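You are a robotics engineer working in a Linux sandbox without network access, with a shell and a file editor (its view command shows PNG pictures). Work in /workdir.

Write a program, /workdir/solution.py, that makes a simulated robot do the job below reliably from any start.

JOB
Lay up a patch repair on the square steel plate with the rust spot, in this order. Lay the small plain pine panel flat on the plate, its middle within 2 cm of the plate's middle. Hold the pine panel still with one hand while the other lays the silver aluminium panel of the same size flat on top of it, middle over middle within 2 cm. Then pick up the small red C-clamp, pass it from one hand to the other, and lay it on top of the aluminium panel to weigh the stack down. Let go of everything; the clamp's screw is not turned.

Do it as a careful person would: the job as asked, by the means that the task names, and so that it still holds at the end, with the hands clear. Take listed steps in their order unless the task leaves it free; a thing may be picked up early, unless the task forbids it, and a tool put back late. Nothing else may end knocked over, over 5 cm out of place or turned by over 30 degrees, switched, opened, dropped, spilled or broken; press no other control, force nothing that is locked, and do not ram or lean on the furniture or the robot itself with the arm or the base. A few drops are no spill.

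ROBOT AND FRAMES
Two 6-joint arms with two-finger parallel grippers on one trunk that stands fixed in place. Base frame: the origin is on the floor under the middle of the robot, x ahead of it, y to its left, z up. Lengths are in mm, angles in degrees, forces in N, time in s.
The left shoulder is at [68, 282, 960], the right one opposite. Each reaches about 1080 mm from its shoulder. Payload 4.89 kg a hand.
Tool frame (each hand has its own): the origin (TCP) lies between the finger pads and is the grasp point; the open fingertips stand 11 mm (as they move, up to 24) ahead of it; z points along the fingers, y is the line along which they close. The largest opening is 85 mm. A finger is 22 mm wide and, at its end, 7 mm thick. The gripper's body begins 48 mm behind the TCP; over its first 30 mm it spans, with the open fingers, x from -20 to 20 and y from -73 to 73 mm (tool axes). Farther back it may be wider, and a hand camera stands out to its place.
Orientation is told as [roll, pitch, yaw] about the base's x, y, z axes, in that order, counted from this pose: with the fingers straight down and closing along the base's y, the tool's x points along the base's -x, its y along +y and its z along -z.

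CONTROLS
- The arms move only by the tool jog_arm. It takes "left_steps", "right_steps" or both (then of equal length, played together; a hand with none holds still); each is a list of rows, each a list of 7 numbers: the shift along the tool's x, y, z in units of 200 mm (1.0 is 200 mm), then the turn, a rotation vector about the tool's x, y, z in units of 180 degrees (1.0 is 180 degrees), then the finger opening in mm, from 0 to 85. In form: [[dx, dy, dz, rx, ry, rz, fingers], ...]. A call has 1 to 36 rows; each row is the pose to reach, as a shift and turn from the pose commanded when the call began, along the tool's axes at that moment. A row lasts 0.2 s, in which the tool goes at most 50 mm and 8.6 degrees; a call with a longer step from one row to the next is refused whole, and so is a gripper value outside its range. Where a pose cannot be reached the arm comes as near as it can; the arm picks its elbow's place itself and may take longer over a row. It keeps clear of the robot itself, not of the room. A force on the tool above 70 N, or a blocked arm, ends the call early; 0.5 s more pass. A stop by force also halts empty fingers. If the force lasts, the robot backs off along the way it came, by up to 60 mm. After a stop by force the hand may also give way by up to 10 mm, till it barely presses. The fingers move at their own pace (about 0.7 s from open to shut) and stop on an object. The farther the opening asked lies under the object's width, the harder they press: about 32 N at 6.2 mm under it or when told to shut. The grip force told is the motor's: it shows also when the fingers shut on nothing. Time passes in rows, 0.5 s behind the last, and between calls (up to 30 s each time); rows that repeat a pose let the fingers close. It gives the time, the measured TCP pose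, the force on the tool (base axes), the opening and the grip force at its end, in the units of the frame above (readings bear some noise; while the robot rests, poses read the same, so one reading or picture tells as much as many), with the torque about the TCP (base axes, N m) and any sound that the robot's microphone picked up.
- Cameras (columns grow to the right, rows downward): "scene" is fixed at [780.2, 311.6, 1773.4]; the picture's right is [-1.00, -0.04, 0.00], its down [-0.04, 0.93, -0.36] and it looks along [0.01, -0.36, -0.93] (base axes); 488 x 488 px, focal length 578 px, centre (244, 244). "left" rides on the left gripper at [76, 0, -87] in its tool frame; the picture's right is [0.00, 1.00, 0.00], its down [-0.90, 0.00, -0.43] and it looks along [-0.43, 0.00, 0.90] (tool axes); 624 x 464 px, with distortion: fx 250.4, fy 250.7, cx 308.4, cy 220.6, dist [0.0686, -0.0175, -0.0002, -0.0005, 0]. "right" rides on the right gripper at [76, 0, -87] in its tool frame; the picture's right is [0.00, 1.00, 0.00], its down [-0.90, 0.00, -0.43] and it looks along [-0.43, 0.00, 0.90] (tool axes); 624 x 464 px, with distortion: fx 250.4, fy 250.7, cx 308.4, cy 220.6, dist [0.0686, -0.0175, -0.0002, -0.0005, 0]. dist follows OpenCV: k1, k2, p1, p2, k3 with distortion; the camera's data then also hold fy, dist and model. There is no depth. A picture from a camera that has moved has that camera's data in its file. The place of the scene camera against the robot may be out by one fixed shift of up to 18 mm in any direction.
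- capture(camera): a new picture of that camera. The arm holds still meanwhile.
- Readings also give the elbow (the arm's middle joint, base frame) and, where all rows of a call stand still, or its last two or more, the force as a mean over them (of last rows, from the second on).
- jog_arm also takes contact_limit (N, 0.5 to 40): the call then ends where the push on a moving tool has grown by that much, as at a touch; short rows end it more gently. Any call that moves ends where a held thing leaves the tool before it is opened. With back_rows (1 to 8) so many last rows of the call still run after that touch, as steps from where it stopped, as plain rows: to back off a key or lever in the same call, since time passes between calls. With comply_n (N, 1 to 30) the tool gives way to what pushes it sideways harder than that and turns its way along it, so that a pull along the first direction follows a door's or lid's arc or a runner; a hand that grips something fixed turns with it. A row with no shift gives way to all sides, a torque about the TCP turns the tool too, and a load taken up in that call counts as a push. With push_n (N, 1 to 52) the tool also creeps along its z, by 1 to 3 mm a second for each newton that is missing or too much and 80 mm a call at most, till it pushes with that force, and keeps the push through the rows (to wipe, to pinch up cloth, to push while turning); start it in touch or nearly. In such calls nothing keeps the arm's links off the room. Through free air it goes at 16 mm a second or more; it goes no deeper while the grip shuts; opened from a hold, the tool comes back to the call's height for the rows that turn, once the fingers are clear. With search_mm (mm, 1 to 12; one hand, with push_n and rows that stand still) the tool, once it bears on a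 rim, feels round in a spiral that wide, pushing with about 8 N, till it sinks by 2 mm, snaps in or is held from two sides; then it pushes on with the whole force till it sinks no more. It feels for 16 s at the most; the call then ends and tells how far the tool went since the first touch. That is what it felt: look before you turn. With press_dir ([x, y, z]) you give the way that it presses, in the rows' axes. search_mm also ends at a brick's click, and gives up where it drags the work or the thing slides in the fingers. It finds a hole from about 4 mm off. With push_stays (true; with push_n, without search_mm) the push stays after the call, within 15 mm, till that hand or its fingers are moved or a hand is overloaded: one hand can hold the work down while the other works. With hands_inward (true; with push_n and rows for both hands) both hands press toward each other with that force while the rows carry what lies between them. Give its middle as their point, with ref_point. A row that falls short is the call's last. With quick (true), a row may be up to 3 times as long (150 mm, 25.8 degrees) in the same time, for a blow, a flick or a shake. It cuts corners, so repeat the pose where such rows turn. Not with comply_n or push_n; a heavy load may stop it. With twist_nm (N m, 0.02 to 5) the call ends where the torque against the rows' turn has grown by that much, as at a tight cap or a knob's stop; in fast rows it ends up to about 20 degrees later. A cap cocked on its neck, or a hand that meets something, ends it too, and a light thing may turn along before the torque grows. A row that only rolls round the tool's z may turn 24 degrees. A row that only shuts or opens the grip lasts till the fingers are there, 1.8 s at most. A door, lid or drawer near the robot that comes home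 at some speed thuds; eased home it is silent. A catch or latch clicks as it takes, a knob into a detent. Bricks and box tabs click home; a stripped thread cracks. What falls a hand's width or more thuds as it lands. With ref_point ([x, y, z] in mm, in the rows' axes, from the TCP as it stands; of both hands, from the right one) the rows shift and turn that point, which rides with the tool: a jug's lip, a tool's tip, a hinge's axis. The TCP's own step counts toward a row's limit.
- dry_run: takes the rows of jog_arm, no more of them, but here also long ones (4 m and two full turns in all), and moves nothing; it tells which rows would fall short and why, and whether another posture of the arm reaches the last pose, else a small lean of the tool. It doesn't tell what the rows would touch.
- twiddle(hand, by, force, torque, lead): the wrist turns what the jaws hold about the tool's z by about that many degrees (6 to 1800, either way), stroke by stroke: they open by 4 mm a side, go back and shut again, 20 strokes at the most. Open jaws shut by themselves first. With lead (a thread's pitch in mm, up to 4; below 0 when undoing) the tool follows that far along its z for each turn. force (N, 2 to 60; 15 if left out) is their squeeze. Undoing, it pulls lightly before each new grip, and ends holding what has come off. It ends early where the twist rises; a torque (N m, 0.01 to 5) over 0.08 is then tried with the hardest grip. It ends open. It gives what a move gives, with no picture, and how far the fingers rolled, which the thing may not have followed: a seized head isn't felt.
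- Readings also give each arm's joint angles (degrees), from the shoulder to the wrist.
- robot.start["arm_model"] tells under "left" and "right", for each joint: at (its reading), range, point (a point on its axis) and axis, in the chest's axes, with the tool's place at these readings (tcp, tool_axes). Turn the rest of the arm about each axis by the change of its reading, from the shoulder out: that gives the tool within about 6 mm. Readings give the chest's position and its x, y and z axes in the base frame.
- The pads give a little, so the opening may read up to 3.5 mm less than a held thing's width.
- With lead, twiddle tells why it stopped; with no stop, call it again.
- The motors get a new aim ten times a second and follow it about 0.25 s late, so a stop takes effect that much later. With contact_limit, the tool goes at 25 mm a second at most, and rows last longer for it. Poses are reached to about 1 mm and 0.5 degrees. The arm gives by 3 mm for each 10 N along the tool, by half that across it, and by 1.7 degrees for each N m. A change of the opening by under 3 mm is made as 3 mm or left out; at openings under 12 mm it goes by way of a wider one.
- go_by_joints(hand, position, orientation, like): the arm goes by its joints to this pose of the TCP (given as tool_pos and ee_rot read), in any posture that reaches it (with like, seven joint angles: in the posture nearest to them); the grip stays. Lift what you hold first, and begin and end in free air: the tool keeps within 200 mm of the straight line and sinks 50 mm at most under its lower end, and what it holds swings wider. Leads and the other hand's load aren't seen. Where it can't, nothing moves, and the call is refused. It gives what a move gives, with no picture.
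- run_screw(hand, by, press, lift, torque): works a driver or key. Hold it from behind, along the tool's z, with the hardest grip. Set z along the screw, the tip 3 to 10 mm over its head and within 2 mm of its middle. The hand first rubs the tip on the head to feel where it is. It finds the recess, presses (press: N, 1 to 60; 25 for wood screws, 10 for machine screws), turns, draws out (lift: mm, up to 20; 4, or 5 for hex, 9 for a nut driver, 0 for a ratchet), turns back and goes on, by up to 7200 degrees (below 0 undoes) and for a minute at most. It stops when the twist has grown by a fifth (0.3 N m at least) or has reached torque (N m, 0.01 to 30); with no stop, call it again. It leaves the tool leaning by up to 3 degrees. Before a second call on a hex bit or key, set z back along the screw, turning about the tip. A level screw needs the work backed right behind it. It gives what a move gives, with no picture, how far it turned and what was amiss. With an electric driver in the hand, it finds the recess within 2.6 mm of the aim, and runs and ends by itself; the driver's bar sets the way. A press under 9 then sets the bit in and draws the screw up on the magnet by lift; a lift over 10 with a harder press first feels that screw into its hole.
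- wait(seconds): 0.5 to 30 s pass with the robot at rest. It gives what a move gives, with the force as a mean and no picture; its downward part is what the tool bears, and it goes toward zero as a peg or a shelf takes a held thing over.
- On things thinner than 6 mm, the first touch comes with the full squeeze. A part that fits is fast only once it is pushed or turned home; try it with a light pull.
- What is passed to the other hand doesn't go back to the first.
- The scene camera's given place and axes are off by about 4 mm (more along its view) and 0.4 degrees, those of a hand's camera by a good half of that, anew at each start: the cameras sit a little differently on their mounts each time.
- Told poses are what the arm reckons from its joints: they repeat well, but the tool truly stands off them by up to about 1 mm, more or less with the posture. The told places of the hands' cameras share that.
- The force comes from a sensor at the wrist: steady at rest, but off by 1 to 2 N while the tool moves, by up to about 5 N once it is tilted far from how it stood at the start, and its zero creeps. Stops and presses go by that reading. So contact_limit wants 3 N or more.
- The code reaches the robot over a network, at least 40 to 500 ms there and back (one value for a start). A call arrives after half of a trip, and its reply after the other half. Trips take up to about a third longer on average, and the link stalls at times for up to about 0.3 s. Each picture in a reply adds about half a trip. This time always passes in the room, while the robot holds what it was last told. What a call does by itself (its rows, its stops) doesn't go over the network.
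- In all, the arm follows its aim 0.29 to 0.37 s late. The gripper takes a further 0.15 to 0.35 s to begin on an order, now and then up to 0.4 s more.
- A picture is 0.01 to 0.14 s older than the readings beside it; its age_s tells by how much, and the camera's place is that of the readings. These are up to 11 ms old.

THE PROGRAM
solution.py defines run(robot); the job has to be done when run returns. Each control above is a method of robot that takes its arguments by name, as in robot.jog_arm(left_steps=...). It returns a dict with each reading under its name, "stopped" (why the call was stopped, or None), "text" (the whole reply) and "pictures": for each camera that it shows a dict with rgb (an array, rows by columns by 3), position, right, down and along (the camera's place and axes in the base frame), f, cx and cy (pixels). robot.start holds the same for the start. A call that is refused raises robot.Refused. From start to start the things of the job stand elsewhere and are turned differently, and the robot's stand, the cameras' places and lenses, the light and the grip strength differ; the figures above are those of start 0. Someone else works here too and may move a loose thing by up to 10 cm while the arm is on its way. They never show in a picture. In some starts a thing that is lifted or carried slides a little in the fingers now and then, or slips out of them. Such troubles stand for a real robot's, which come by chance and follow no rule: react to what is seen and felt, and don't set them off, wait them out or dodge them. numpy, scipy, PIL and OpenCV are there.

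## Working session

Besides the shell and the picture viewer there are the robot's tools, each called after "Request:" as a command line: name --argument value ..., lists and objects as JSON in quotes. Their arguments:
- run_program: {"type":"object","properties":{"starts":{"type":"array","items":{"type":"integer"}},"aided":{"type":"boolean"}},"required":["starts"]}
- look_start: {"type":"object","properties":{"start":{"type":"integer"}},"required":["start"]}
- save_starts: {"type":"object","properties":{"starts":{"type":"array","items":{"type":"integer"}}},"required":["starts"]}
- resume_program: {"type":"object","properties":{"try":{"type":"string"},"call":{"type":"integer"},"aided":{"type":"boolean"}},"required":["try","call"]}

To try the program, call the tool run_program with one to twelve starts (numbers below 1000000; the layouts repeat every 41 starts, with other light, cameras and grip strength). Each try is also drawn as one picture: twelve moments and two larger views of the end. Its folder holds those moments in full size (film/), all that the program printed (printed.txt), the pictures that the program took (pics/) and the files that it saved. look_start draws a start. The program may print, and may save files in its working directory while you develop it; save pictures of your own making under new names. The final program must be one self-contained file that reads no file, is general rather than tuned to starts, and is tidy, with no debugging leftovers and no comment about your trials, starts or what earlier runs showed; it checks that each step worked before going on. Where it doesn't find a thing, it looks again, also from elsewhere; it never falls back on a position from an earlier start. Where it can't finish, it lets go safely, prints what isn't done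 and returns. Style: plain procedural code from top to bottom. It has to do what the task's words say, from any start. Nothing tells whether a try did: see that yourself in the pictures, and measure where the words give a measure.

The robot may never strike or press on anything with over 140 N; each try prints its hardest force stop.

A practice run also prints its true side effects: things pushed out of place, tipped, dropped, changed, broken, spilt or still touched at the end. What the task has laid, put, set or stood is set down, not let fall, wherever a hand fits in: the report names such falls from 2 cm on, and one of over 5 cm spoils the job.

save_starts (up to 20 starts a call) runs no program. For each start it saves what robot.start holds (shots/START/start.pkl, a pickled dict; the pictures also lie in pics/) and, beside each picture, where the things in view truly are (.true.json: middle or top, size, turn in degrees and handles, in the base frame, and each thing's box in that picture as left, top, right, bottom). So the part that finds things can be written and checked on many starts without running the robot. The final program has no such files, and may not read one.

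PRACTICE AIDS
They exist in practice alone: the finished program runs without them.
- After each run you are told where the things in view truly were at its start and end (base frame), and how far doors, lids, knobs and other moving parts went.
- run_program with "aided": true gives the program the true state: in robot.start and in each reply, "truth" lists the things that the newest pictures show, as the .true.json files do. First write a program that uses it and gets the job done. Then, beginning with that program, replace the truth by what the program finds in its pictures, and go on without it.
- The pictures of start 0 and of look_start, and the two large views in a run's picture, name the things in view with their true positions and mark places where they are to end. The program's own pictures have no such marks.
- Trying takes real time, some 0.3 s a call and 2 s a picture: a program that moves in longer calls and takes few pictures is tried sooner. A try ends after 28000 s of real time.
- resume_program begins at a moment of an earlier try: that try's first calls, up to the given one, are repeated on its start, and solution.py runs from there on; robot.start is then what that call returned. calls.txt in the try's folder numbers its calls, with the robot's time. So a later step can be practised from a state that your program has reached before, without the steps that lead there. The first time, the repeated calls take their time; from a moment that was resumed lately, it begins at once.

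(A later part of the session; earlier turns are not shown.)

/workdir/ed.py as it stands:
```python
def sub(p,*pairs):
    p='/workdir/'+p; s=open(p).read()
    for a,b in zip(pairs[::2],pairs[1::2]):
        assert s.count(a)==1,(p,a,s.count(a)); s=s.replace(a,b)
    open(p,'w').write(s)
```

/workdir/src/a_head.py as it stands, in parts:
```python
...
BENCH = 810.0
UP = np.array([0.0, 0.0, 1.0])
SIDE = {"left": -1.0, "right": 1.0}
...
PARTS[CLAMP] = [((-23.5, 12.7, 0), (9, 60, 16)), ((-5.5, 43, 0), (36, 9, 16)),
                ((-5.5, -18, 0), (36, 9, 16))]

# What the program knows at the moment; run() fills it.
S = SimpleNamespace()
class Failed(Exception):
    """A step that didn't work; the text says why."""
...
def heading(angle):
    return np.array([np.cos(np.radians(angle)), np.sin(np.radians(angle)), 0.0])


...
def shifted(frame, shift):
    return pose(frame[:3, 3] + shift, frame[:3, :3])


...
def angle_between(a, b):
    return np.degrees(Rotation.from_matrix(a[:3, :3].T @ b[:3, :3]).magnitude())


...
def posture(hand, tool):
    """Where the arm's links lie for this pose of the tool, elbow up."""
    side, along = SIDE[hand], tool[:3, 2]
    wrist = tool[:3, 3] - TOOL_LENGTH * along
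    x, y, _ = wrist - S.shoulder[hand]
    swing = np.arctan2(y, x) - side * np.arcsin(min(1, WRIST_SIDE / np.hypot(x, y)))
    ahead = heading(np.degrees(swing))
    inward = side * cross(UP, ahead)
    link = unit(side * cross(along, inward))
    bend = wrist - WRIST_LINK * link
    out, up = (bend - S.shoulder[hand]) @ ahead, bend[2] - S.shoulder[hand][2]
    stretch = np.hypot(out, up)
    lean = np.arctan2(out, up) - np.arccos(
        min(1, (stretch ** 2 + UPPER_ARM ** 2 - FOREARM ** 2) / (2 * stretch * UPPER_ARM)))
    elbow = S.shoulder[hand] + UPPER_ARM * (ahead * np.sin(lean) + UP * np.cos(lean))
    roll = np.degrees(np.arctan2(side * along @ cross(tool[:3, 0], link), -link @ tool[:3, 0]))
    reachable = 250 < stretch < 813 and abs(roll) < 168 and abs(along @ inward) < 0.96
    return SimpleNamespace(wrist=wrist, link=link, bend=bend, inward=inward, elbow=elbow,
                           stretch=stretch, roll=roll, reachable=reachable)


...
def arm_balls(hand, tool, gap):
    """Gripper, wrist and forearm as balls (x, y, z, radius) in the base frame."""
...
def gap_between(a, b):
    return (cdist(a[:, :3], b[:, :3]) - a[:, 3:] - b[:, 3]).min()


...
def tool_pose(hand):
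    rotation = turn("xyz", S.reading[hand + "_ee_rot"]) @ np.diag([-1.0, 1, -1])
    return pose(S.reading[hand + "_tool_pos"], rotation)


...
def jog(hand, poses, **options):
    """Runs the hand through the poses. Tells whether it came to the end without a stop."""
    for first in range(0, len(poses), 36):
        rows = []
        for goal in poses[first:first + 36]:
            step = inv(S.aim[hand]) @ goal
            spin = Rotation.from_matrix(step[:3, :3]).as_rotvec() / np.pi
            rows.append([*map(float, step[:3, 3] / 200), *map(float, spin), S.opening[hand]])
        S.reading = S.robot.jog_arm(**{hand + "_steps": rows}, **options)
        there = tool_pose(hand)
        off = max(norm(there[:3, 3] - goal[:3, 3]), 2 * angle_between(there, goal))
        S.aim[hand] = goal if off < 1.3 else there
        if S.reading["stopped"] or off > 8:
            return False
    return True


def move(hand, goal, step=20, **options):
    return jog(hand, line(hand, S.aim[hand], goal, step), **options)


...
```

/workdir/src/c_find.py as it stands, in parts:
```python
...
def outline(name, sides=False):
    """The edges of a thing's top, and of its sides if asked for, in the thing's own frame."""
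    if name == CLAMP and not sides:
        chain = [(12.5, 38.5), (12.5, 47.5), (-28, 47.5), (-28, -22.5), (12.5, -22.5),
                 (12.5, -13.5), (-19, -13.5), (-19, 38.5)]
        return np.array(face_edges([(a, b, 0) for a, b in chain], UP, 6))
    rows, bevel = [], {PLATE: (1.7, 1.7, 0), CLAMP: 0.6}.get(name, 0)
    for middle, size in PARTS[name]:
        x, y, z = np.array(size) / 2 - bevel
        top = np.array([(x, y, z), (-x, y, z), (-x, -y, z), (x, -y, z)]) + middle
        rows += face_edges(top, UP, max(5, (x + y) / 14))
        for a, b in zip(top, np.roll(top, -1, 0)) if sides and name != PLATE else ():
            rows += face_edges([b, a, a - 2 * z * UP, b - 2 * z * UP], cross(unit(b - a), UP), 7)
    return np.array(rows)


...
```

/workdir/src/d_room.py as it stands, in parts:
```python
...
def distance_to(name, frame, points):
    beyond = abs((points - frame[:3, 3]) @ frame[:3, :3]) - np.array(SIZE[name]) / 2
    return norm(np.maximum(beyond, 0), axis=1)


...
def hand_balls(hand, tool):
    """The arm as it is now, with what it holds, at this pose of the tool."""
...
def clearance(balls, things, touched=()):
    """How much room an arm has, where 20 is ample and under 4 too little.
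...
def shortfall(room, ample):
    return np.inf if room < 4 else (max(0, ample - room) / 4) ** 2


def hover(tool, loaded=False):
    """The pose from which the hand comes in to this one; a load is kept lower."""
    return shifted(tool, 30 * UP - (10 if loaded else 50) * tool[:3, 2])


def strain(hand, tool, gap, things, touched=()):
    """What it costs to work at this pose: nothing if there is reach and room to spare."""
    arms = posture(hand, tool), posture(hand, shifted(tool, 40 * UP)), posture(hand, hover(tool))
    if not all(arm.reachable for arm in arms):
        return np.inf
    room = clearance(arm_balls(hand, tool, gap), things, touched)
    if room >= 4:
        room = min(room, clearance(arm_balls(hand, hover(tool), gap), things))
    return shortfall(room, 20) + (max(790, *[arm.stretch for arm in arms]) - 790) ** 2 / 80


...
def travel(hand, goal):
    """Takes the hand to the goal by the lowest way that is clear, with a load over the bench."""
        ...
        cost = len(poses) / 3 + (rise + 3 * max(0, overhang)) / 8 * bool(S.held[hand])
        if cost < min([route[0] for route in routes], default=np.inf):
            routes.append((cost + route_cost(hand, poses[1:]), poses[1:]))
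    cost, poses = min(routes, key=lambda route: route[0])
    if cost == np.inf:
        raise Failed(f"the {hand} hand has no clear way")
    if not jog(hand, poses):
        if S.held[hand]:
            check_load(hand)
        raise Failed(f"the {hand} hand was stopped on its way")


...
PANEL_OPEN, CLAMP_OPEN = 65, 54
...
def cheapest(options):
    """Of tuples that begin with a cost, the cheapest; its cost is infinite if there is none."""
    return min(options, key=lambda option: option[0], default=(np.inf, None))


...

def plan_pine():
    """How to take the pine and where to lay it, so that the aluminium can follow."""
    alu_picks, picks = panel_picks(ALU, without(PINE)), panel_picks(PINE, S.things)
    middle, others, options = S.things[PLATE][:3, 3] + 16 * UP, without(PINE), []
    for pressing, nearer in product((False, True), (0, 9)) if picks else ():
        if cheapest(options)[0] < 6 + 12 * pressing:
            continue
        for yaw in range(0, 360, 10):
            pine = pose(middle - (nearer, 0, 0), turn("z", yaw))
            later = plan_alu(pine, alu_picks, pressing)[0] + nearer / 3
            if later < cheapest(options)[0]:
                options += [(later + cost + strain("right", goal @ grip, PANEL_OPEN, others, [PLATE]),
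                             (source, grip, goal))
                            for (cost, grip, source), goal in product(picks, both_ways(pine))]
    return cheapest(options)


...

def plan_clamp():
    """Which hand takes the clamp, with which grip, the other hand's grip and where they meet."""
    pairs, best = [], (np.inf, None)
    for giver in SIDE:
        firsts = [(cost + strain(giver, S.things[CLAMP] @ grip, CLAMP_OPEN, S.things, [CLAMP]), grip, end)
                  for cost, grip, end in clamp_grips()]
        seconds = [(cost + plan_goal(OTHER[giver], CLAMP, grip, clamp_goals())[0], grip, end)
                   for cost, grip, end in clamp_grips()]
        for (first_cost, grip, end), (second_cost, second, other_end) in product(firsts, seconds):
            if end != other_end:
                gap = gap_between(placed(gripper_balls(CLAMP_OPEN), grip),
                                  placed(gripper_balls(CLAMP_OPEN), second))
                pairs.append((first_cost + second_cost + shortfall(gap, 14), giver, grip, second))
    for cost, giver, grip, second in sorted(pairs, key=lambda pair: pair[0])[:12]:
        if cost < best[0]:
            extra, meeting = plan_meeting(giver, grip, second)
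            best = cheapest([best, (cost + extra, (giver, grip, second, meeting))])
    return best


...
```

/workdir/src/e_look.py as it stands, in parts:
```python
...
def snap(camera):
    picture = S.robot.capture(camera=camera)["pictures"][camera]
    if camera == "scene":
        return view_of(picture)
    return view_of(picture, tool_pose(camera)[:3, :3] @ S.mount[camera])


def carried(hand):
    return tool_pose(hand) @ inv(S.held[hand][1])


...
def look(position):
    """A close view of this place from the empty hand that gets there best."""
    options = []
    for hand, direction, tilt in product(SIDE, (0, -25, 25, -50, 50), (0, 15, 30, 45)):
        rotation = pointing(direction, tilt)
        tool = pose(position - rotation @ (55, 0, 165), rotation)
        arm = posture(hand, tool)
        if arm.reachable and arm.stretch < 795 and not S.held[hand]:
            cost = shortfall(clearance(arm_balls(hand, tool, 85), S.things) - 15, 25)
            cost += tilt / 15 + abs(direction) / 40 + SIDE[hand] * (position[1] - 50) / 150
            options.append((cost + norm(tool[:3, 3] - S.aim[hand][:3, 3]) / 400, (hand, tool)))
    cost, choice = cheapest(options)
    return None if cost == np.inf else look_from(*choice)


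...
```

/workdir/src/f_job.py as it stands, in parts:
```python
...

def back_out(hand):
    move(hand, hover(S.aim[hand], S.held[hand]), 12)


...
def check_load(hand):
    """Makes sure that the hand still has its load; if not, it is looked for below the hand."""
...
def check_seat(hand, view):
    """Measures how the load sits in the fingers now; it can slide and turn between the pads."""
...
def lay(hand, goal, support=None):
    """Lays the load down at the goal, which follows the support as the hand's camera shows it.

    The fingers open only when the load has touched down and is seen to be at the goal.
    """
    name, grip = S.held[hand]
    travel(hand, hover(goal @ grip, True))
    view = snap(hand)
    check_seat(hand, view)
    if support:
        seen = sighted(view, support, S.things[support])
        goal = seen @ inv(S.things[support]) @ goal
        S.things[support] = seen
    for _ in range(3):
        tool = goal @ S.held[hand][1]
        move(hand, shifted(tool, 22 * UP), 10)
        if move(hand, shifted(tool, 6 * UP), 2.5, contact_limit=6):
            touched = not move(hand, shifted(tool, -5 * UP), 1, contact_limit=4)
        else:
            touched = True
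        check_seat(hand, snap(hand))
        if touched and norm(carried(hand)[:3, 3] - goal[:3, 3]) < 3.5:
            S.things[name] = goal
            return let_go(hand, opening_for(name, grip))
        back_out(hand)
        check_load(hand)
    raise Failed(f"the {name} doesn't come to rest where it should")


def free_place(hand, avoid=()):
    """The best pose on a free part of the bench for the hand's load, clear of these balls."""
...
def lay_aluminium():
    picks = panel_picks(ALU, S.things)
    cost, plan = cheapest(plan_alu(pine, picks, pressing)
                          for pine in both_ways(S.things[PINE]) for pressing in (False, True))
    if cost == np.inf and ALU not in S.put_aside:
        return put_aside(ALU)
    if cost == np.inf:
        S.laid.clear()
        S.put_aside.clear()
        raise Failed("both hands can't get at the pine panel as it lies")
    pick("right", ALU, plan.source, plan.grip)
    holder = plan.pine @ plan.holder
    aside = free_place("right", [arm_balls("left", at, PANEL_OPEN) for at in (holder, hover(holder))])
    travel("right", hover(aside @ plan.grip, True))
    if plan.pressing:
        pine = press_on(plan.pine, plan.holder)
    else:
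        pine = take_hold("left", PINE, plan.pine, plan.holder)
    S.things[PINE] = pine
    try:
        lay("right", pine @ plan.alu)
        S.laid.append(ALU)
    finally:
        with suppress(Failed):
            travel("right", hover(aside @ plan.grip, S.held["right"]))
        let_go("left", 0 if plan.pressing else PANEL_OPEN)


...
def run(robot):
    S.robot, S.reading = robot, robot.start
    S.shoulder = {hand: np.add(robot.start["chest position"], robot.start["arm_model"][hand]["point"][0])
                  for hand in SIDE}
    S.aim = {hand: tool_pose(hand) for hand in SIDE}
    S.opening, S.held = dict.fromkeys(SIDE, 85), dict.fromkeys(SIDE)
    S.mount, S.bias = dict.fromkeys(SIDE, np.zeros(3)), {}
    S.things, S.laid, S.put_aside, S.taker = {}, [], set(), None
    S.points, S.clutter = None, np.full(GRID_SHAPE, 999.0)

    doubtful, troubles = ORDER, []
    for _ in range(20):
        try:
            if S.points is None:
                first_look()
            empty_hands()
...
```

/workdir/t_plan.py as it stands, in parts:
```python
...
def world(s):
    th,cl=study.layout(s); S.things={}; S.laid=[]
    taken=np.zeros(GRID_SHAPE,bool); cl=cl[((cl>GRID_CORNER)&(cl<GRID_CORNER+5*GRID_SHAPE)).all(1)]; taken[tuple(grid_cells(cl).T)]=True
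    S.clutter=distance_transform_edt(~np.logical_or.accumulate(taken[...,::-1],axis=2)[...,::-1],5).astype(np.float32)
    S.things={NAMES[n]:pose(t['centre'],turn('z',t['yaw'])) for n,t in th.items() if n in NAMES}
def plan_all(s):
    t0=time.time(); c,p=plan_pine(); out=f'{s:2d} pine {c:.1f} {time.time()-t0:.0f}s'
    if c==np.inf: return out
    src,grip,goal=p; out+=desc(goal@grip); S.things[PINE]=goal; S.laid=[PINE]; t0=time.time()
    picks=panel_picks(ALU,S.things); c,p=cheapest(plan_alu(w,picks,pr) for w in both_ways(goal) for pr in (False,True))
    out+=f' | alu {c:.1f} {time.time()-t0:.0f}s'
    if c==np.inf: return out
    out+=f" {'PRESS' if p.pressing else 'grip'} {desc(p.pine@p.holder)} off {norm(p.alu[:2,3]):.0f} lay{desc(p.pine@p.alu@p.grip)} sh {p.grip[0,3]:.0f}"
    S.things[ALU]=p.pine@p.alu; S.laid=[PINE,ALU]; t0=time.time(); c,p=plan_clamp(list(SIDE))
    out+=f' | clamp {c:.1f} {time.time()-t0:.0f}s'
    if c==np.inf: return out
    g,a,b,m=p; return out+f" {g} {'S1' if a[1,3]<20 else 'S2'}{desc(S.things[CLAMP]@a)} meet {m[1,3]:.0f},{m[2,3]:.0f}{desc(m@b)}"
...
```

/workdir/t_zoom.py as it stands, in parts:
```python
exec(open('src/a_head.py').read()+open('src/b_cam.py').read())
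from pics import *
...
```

```bash
cd /workdir && export OMP_NUM_THREADS=1; for b in 1.0 1.4; do sed -i -E "s/CLAMP: [0-9.]+\}\.get\(name, 0\)/CLAMP: $b}.get(name, 0)/; s/np.array\(size\) \/ 2 - [0-9.]+\) - eye/np.array(size) \/ 2 - $b) - eye/" src/c_find.py; echo $b; python3 t_refit.py 00 010 011 012 013 014 017 | grep -v MOVED | tail -7; done
```

```text
1.0
014_start5 27 SEAT clamp fit 0.48 sh 0.83 [13.8  4.2 -3.4] -0.1
017_start1 31 SEAT clamp fit 0.48 sh 0.85 [ 4.1 -7.3  1.2] -1.4
('SEAT', 'clamp') 7 fit [0.48 0.53] share 0.83 bad [0.38 0.44] err mean [4.77 1.77 0.59 1.09] max [14.44  3.37  1.41  1.96]
('fit12', 'clamp') 6 fit [0.49 0.59] share 0.85 bad [0.22 0.22] err mean [2.31 0.37 0.29 0.19] max [3.4  1.53 0.54 0.98]
('fit24', 'clamp') 56 fit [0.54 0.58] share 1.0 bad [0.27 0.38] err mean [1.8  0.   0.41 0.  ] max [2.67 0.   1.84 0.  ]
('fit6', 'clamp') 6 fit [0.49 0.59] share 0.83 bad [0.48 0.48] err mean [1.54 0.95 1.07 0.19] max [2.43 1.6  4.23 0.98]
1.4
014_start5 27 SEAT clamp fit 0.49 sh 0.82 [13.3  3.6 -3. ] -0.1
017_start1 30 SEAT clamp fit 0.50 sh 0.87 [ 3.1 -5.3  2. ] -0.8
017_start1 31 SEAT clamp fit 0.46 sh 0.85 [ 4.1 -7.3  1.3] -1.4
('SEAT', 'clamp') 7 fit [0.46 0.51] share 0.82 bad [0.44 0.46] err mean [5.49 2.33 0.59 1.4 ] max [13.82  5.    1.41  2.71]
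('fit12', 'clamp') 6 fit [0.45 0.57] share 0.87 bad [0.22 0.22] err mean [2.49 0.38 0.51 0.19] max [3.57 1.6  1.17 0.98]
('fit24', 'clamp') 56 fit [0.46 0.51] share 1.0 bad [0.26 0.37] err mean [1.66 0.   0.69 0.  ] max [4.03 0.   1.84 0.  ]
('fit6', 'clamp') 6 fit [0.52 0.54] share 0.83 bad [0.46 0.47] err mean [2.35 1.2  1.03 0.19] max [2.99 1.88 4.42 0.98]
```

```bash
cd /workdir && export OMP_NUM_THREADS=1; python3 - <<'E'
from ed import sub
sub('src/c_find.py','''    rows, bevel = [], {PLATE: (1.7, 1.7, 0), CLAMP: 1.4}.get(name, 0)
''','''    rows = []
''','np.array(size) / 2 - bevel\n','np.array(size) / 2 - BEVEL[name]\n',
'''        near, far = [(middle + sign * (np.array(size) / 2 - 1.4) - eye) / (points - eye + 1e-9) for sign in (-1, 1)]
''','''        half = np.array(size) / 2 - BEVEL[CLAMP]
        near, far = [(middle + corner - eye) / (points - eye + 1e-9) for corner in (-half, half)]
''')
sub('src/a_head.py','''((-5.5, -18, 0), (36, 9, 16))]
''','''((-5.5, -18, 0), (36, 9, 16))]
BEVEL = {PLATE: (1.7, 1.7, 0), PINE: 0, ALU: 0, CLAMP: 0.7}
''','abs(along @ inward) < 0.96','-0.78 < along @ inward < 0.96',
'''    for first in range(0, len(poses), 36):
        rows = []
        for goal in poses[first:first + 36]:
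''','''    while poses:
        rows = []
        for goal in takewhile(lambda goal: angle_between(S.aim[hand], goal) < 150, poses[:36]):
''','''        there = tool_pose(hand)
''','''        there, poses = tool_pose(hand), poses[len(rows):]
''')
sub('src/d_room.py','''def strain(hand, tool, gap, things, touched=()):''','''def setbacks(hand, tool):
    """What it costs to try again about a pose that the hand didn't get to."""
    return sum(12 for who, goal in S.missed if who == hand
               and norm(goal[:3, 3] - tool[:3, 3]) < 100 and angle_between(goal, tool) < 9)


def strain(hand, tool, gap, things, touched=()):''',
'''    return shortfall(room, 20) + (max(790, *[arm.stretch for arm in arms]) - 790) ** 2 / 80
''','''    stretch = max(790, *[arm.stretch for arm in arms])
    return shortfall(room, 20) + (stretch - 790) ** 2 / 80 + setbacks(hand, tool)
''','''            check_load(hand)
        raise Failed(f"the {hand} hand was stopped''','''            check_load(hand)
        S.missed.append((hand, goal))
        raise Failed(f"the {hand} hand was stopped''',
'''def plan_pine():''','''def waiting_pose(tool, holder):
    """Where the right hand waits beside the plate, turned as for laying, while the left takes hold."""
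    left = np.vstack([arm_balls("left", at, PANEL_OPEN) for at in (holder, hover(holder))])
    options = []
    for angle, distance in product(range(0, 360, 20), (60, 100, 140, 180)):
        wait = shifted(hover(tool, True), distance * heading(angle))
        if posture("right", wait).reachable:
            balls, load = hand_balls("right", wait), (wait @ inv(S.held["right"][1]))[:3, 3]
            cost = shortfall(clearance(balls, S.things), 28) + shortfall(gap_between(balls, left) / 3, 25)
            cost += sum(max(0, 65 - distance_to(name, frame, load[None] * (1, 1, 0) + BENCH * UP)[0]) / 10
                        for name, frame in S.things.items())
            options.append((cost + max(0, 790 - load[0]) / 5 + distance / 100, wait))
    cost, wait = cheapest(options)
    if cost == np.inf:
        raise Failed("the right hand has no place to wait at")
    return wait


def plan_pine():''')
sub('src/e_look.py','''            cost += tilt / 15''','''            cost += setbacks(hand, tool) + tilt / 15''')
sub('src/f_job.py','''        back_out(hand)
        raise Failed(f"something was in''','''        back_out(hand)
        S.missed.append((hand, tool))
        raise Failed(f"something was in''',
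'''    for _ in range(3):
        tool = goal @ S.held[hand][1]
''','''    for early in (3.5, 3.5, 11):
        tool = goal @ S.held[hand][1]
''','''            touched = not move(hand, shifted(tool, -5 * UP), 1, contact_limit=4)
        else:
            touched = True
        check_seat(hand, snap(hand))
        if touched and norm(carried(hand)[:3, 3] - goal[:3, 3]) < 3.5:
''','''            move(hand, shifted(tool, -7 * UP), 1, contact_limit=4)
        touched = S.reading["stopped"]
        check_seat(hand, snap(hand))
        off = carried(hand)[:3, 3] - goal[:3, 3]
        if touched and off[2] < early and norm(off[:2]) < (8 if name == CLAMP else 3):
''','''    raise Failed(f"the {name} doesn't come''','''    S.missed.append((hand, tool))
    raise Failed(f"the {name} doesn't come''',
'''    holder = plan.pine @ plan.holder
    aside = free_place("right", [arm_balls("left", at, PANEL_OPEN) for at in (holder, hover(holder))])
    travel("right", hover(aside @ plan.grip, True))
''','''    wait = waiting_pose(plan.pine @ plan.alu @ plan.grip, plan.pine @ plan.holder)
    travel("right", wait)
''','''travel("right", hover(aside @ plan.grip, S.held["right"]))''','''travel("right", wait if S.held["right"] else shifted(wait, 40 * UP))''',
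"S.things, S.laid, S.put_aside, S.taker = {}, [], set(), None","S.things, S.laid, S.put_aside, S.missed, S.taker = {}, [], set(), [], None")
sub('t_plan.py',"S.things={}; S.laid=[]","S.things={}; S.laid=[]; S.missed=[]","plan_clamp(list(SIDE))","plan_clamp()",
"    S.things[ALU]=p.pine@p.alu;","    S.held={'right':(ALU,p.grip)}; S.reading={'right_finger_gap':56}; del S.things[ALU]; T=p.pine@p.alu@p.grip; w=waiting_pose(T,p.pine@p.holder); out+=' wait %d,%d'%tuple(w[:2,3]-T[:2,3])\n    S.things[ALU]=p.pine@p.alu;")
sub('off.py',"_C={}","_C={}; S.missed=[]")
E
./build.sh dev; (python3 t_plan.py $(seq 0 2 40) > /tmp/p0.txt &  python3 t_plan.py $(seq 1 2 40) > /tmp/p1.txt; wait); sort -n /tmp/p0.txt /tmp/p1.txt | sed 's/ [0-9]*s(/(/; s/ [0-9]*s / /g; s/az //g; s/tilt //g'
```

```text
1396 solution.py
 0 pine 7.0(-109 0) | alu 7.0 grip (-109 34) off 13 lay(70 40) sh -30 wait -26,-143 | clamp 1.9 left S2(-28 29) meet -240,860(89 29)
 1 pine 0.9(110 -9) | alu 0.5 grip (-69 34) off 13 lay(110 9) sh -2 wait -23,-139 | clamp 2.4 left S1(-71 29) meet -240,860(120 29)
 2 pine 2.3(89 -9) | alu 2.0 grip (-90 34) off 13 lay(89 9) sh -2 wait 24,-139 | clamp 1.9 left S1(93 29) meet -240,860(120 29)
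 3 pine 1.3(89 -9) | alu 1.0 grip (-90 -34) off 13 lay(89 29) sh -5 wait -24,-142 | clamp 1.4 left S1(73 29) meet 80,860(89 29)
 4 pine 0.0(0 0) | alu 0.0 grip (0 45) off 13 lay(180 0) sh 0 wait 17,98 | clamp 1.5 left S2(13 29) meet 160,860(89 29)
 5 pine 19.3(50 40) | alu 17.1 PRESS (-19 59) off 13 lay(50 40) sh -18 wait -28,-142 | clamp 0.7 left S1(89 29) meet 0,860(89 40)
 6 pine 0.0(0 0) | alu 0.0 grip (0 45) off 13 lay(180 0) sh 0 wait 131,-47 | clamp 1.9 left S1(119 29) meet -240,860(120 29)
 7 pine 0.0(0 0) | alu 0.0 grip (0 45) off 13 lay(180 0) sh 0 wait 24,-137 | clamp 1.5 left S1(89 29) meet -160,860(89 29)
 8 pine 0.3(80 9) | alu 0.0 grip (-100 45) off 13 lay(79 0) sh 0 wait -24,-137 | clamp 1.9 left S1(92 29) meet -240,860(120 29)
 9 pine 0.0(0 0) | alu 0.0 grip (0 45) off 13 lay(180 0) sh 0 wait 107,-89 | clamp 1.9 left S1(108 29) meet -240,860(120 29)
10 pine 0.7(89 9) | alu 0.3 grip (-90 34) off 13 lay(89 9) sh -2 wait -24,-139 | clamp 1.5 left S2(-28 29) meet 160,860(89 29)
11 pine 24.1(29 40) | alu 18.1 PRESS (-29 46) off 15 lay(29 40) sh -18 wait -112,-93 | clamp 0.7 left S1(-61 29) meet 0,860(89 40)
12 pine 0.0(-100 0) | alu 0.0 grip (-100 45) off 13 lay(80 0) sh 0 wait 24,-137 | clamp 0.7 left S1(33 29) meet 0,860(89 29)
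13 pine 0.0(0 0) | alu 0.0 grip (0 45) off 13 lay(180 0) sh 0 wait 45,-38 | clamp 1.5 left S1(128 29) meet 160,860(89 29)
14 pine 15.4(70 -30) | alu 14.4 PRESS (9 65) off 12 lay(69 -30) sh 5 wait 22,-142 | clamp 1.5 left S1(73 29) meet -160,860(89 29)
15 pine 20.9(39 -39) | alu 19.4 PRESS (-30 46) off 15 lay(39 40) sh -18 wait -112,-94 | clamp 5.0 left S1(-65 10) meet 0,860(59 40)
16 pine 1.4(0 -9) | alu 1.1 grip (0 45) off 13 lay(0 -9) sh -10 wait 44,-38 | clamp 1.5 left S2(-58 29) meet 160,860(89 29)
17 pine 22.0(40 40) | alu 19.8 PRESS (-29 46) off 15 lay(40 40) sh -18 wait -112,-94 | clamp 0.7 left S1(16 29) meet 0,860(89 40)
18 pine 14.3(59 -20) | alu 13.6 PRESS (0 65) off 12 lay(59 20) sh -5 wait -71,-124 | clamp 1.5 left S1(88 29) meet -160,860(89 29)
19 pine 16.2(50 29) | alu 15.2 PRESS (-9 58) off 13 lay(50 29) sh -17 wait 21,-141 | clamp 1.1 left S1(25 29) meet 80,860(89 29)
20 pine 0.5(-80 0) | alu 0.3 grip (-80 34) off 13 lay(99 9) sh -2 wait -24,-139 | clamp 1.7 right S1(86 40) meet 160,860(-90 29)
21 pine 20.9(39 -39) | alu 19.1 PRESS (-10 34) off 15 lay(39 40) sh -30 wait -29,-142 | clamp 0.7 left S1(18 29) meet 0,860(89 40)
22 pine 0.3(0 9) | alu 0.0 grip (0 45) off 13 lay(180 0) sh 0 wait 107,-89 | clamp inf 0s
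23 pine 2.6(0 9) | alu 2.3 grip (0 45) off 13 lay(0 -9) sh 2 wait 48,-86 | clamp 1.9 left S1(-12 29) meet -240,860(120 29)
24 pine 9.7(99 29) | alu 5.2 grip (-80 -34) off 13 lay(99 40) sh -6 wait -68,-127 | clamp 2.1 left S2(-95 29) meet 80,860(89 29)
25 pine 21.0(40 40) | alu 19.2 PRESS (-9 34) off 15 lay(40 40) sh -30 wait -29,-142 | clamp 0.8 left S2(67 29) meet 0,860(89 40)
26 pine 15.3(59 -29) | alu 14.3 PRESS (0 65) off 12 lay(59 29) sh -5 wait -26,-142 | clamp inf 0s
27 pine 0.0(-80 0) | alu 0.0 grip (-80 45) off 13 lay(99 0) sh 0 wait -70,-121 | clamp 0.7 left S1(-23 29) meet 0,860(89 29)
28 pine 0.0(0 0) | alu 0.0 grip (0 45) off 13 lay(180 0) sh 0 wait 140,0 | clamp 18.2 left S1(-1 50) meet -240,860(89 29)
29 pine 0.0(0 0) | alu 0.0 grip (0 45) off 13 lay(180 0) sh 0 wait 24,-137 | clamp 1.5 left S1(-52 29) meet -160,860(89 29)
30 pine 0.3(0 0) | alu 0.3 grip (0 34) off 13 lay(180 9) sh -2 wait 61,0 | clamp 1.5 left S1(-40 29) meet 160,860(89 29)
31 pine 0.7(110 9) | alu 0.4 grip (-70 45) off 13 lay(110 -9) sh 2 wait -23,-139 | clamp 6.2 left S1(3 20) meet 240,860(59 29)
32 pine 20.4(59 40) | alu 15.8 PRESS (0 65) off 12 lay(59 40) sh -18 wait -27,-143 | clamp 1.1 left S2(62 29) meet 0,860(89 40)
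33 pine 13.3(-20 -20) | alu 9.7 grip (-20 45) off 13 lay(-20 -20) sh -19 wait -93,-154 | clamp 1.5 left S1(-29 29) meet -160,860(89 29)
34 pine 24.6(20 40) | alu 18.3 PRESS (-39 47) off 15 lay(20 40) sh -18 wait -137,-50 | clamp 0.7 left S1(48 29) meet 0,860(89 29)
35 pine 1.3(99 20) | alu 0.7 grip (-80 34) off 13 lay(99 -20) sh 5 wait -23,-141 | clamp 1.5 left S2(66 29) meet 160,860(89 29)
36 pine 17.5(70 -40) | alu 16.0 PRESS (0 59) off 13 lay(69 40) sh -18 wait -33,-183 | clamp 1.5 left S1(-108 29) meet -160,860(89 40)
37 pine 17.7(50 40) | alu 16.2 PRESS (-19 59) off 13 lay(50 40) sh -18 wait -74,-126 | clamp 0.7 left S1(75 29) meet 0,860(89 40)
38 pine 1.3(99 20) | alu 0.7 grip (-80 34) off 13 lay(99 20) sh -5 wait 70,-124 | clamp 1.9 left S2(-9 29) meet -240,860(89 29)
39 pine 0.0(29 0) | alu 0.0 grip (29 45) off 13 lay(-150 0) sh 0 wait 90,-155 | clamp 0.7 right S1(-38 29) meet 0,860(-60 40)
40 pine 24.7(39 -39) | alu 22.4 PRESS (-30 46) off 15 lay(39 40) sh -18 wait -74,-125 | clamp 1.1 left S1(19 29) meet -80,860(89 40)
```

```bash
cd /workdir; ls; wc -l src/*.py; cat build.sh; cat dev_hooks.py
```

```text
build.sh
calls.py
data.py
dev_collect.py
dev_hooks.py
dev_resume.py
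ed.py
exp1.py
exp2.py
exp3.py
geo.py
lg.sh
lib0.py
mont.py
off.py
pics
pics.py
runs
shots
showfit.py
solution.py
src
src_v1
src_v2
start0
study.py
study2.py
study3.py
study4.py
summ.py
t1.py
t10.py
t11.py
t2.py
t3.py
t4.py
t5.py
t6.py
t7.py
t8.py
t9.py
t_cal.py
t_col.py
t_find.py
t_like.py
t_plan.py
t_refit.py
t_search.py
t_stereo.py
t_zoom.py
t_zoom2.py
t_zoom3.py
view
vw.py
  211 src/a_head.py
   82 src/b_cam.py
  188 src/c_find.py
  349 src/d_room.py
  154 src/e_look.py
  339 src/f_job.py
 1323 total
#!/bin/bash
cd /workdir; cat src/*.py > solution.py; [ -n "$1" ] && cat dev_hooks.py >> solution.py
python3 -m pyflakes solution.py 2>/dev/null; python3 -c "import solution"; wc -l solution.py

# ---- dev hooks
import pickle, time, traceback, builtins
np.set_printoptions(precision=1, suppress=True, linewidth=170)
_N = {'hitch plate': PLATE, 'pine cleat': PINE, 'aluminium spacer': ALU, 'C-clamp': CLAMP}
_T, _LOG, _CALLS, _TXT, _BRIEF = {}, [], [], [], []
def _p(*a): _TXT.append(' '.join(map(str, a)))
def print(*a):
    _p(*a); _BRIEF.append('%d:' % S.reading['t'] + ' '.join(map(str, a)).replace('Trouble: ', '').replace('the ', '').replace(' panel', '').replace(' hand', ''))
class _R:
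    def __init__(s, r): s.r, s.start, s.Refused = r, r.start, r.Refused
    def __getattr__(s, k):
        def f(**a):
            out = getattr(s.r, k)(**a)
            _CALLS.append((k, len(_LOG), {x: y for x, y in a.items() if 'steps' not in x}, out.get('text') if k != 'capture' else ''))
            if k == 'capture':
                _T.clear()
                for t in out.get('truth', []):
                    if t['name'] in _N: _T[_N[t['name']]] = t
                _LOG.append(dict(cam=a['camera'], pic=out['pictures'][a['camera']], truth=dict(_T), all=out.get('truth', []), tools={h: tool_pose(h) for h in SIDE}, call=len(_CALLS), t=S.reading['t'],
                                 gaps={h: finger_gap(h) for h in SIDE}, held=dict(S.held), things=dict(S.things), mount=dict(S.mount), laid=list(S.laid), calls=[]))
            elif out.get('stopped') and ('contact_limit' not in a or 'as much as was asked' not in str(out['stopped'])): _p('   STOP call', len(_CALLS), 't', round(out['t']), str(out['stopped'])[:110], out['left_finger_gap'], out['right_finger_gap'])
            if 'sound' in out.get('text', '').lower() or 'thud' in out.get('text', '').lower(): _p('   SOUND', out['text'][-100:])
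            return out
        return f
def _err(n, F):
    t = _T.get(n)
    if t is None: return ''
    p = {PLATE: 90, CLAMP: 360}.get(n, 180)
    return 'err %s yaw %.1f tilt %s/%.0f' % (F[:3, 3] - t['centre'], (azimuth(F[:3, 0]) - t['yaw'] + p / 2) % p - p / 2, t['tilt'], np.degrees(np.arccos(min(1, F[2, 2]))))
_DEPTH = [0]
def _wrap(name, show, quiet=False):
    f = globals()[name]
    def g(*a, **k):
        t0 = time.process_time(); _DEPTH[0] += quiet
        try: r = f(*a, **k)
        finally: _DEPTH[0] -= quiet
        if not _DEPTH[0]: show(r, time.process_time() - t0, *a, **k)
        return r
    globals()[name] = g
def _desc(T): return '(az %d tilt %d at %s)' % (azimuth(T[:3, 2]) if T[2, 2] > -.999 else azimuth(-T[:3, 0]), np.degrees(np.arccos(-T[2, 2].clip(-1, 1))) * (-1 if T[2, 0] > .01 else 1), T[:3, 3].round())
def _fit(r, dt, view, name, guess, shift, spin, axes=(0, 1, 2)):
    _LOG[-1]['calls'].append((name, guess, shift, spin, axes))
    _p('  #%d %s %s %s fit %.2f sh %.2f moved %.1f/%.1f' % (len(_LOG) - 1, _LOG[-1]['cam'], 'SEAT' if shift == 14 else 'fit%d' % shift, name[:5], r[1], r[2], norm(r[0][:3, 3] - guess[:3, 3]), angle_between(r[0], guess)), _err(name, r[0]),
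          ('| before %.2f %s' % (match(view, name, guess[None], 1)[0][0], _err(name, guess))) if shift == 14 else '')
def _meas(r, dt, view, name, guess):
    _LOG[-1]['calls'].append((name, guess, 24, 12, (0, 1, 2)))
    _p('  #%d %s measure %s q %.2f moved %.1f' % (len(_LOG) - 1, _LOG[-1]['cam'], name[:5], r[0], norm(r[1][:3, 3] - guess[:3, 3])), _err(name, r[1]))
_wrap('fit_pose', _fit); _wrap('measure', _meas, True)
_wrap('candidates', lambda r, dt, v, n: _p('  #%d %s candidates %s %d %.1fs' % (len(_LOG) - 1, _LOG[-1]['cam'], n[:5], len(r), dt), *[_err(n, F) for F in r[:1]]), True)
for _n in ('plan_pine', 'plan_clamp'): _wrap(_n, lambda r, dt, *a, _n=_n: _p(_n, 'cost %.1f %.0fs' % (r[0], dt)))
_wrap('mount_error', lambda r, dt, *a: _p('mount', r))
_wrap('come_in', lambda r, dt, h, tool, s: _p('  in', h, _desc(tool), 'off', tool_pose(h)[:3, 3] - tool[:3, 3], 't', round(S.reading['t']), 'call', len(_CALLS)))
_wrap('take_hold', lambda r, dt, h, n, *a: _p('  closed', h, n[:5], finger_gap(h), S.reading[h + '_grasp_force'], np.array(S.reading[h + '_force'])))
_wrap('press_on', lambda r, dt, f, hd: _p('  pressed', tool_pose('left')[:3, 3] - (r @ hd)[:3, 3], np.array(S.reading['left_force'])))
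_lg, _jg, _pa = let_go, jog, put_aside
def let_go(h, o):
    if S.held[h] and S.held[h][0] in S.things: _p('  release', h, _desc(tool_pose(h)), carried(h)[:3, 3] - S.things[S.held[h][0]][:3, 3], np.array(S.reading[h + '_force']), 'other', np.array(S.reading[OTHER[h] + '_force']), 'call', len(_CALLS))
    _lg(h, o)
def jog(h, poses, **k):
    if S.held[h] and len(poses) > 4:
        top = max((T @ inv(S.held[h][1]))[2, 3] for T in poses) - BENCH - 10
        if top > 95: _p('   HIGH carry', h, round(top))
    return _jg(h, poses, **k)
def put_aside(n):
    print('aside', n[:5]); _pa(n)
_run = run
def run(robot):
    try: _run(_R(robot))
    except Exception: print(traceback.format_exc()[-450:])
    builtins.print(*_BRIEF, '| cpu', round(time.process_time()), 'pics', len(_LOG))
    open('dev.txt', 'w').write('\n'.join(_TXT) + '\n')
    pickle.dump(dict(log=_LOG, calls=_CALLS, clutter=np.argwhere(S.clutter == 0).astype(np.int16)), open('log.pkl', 'wb'))
```

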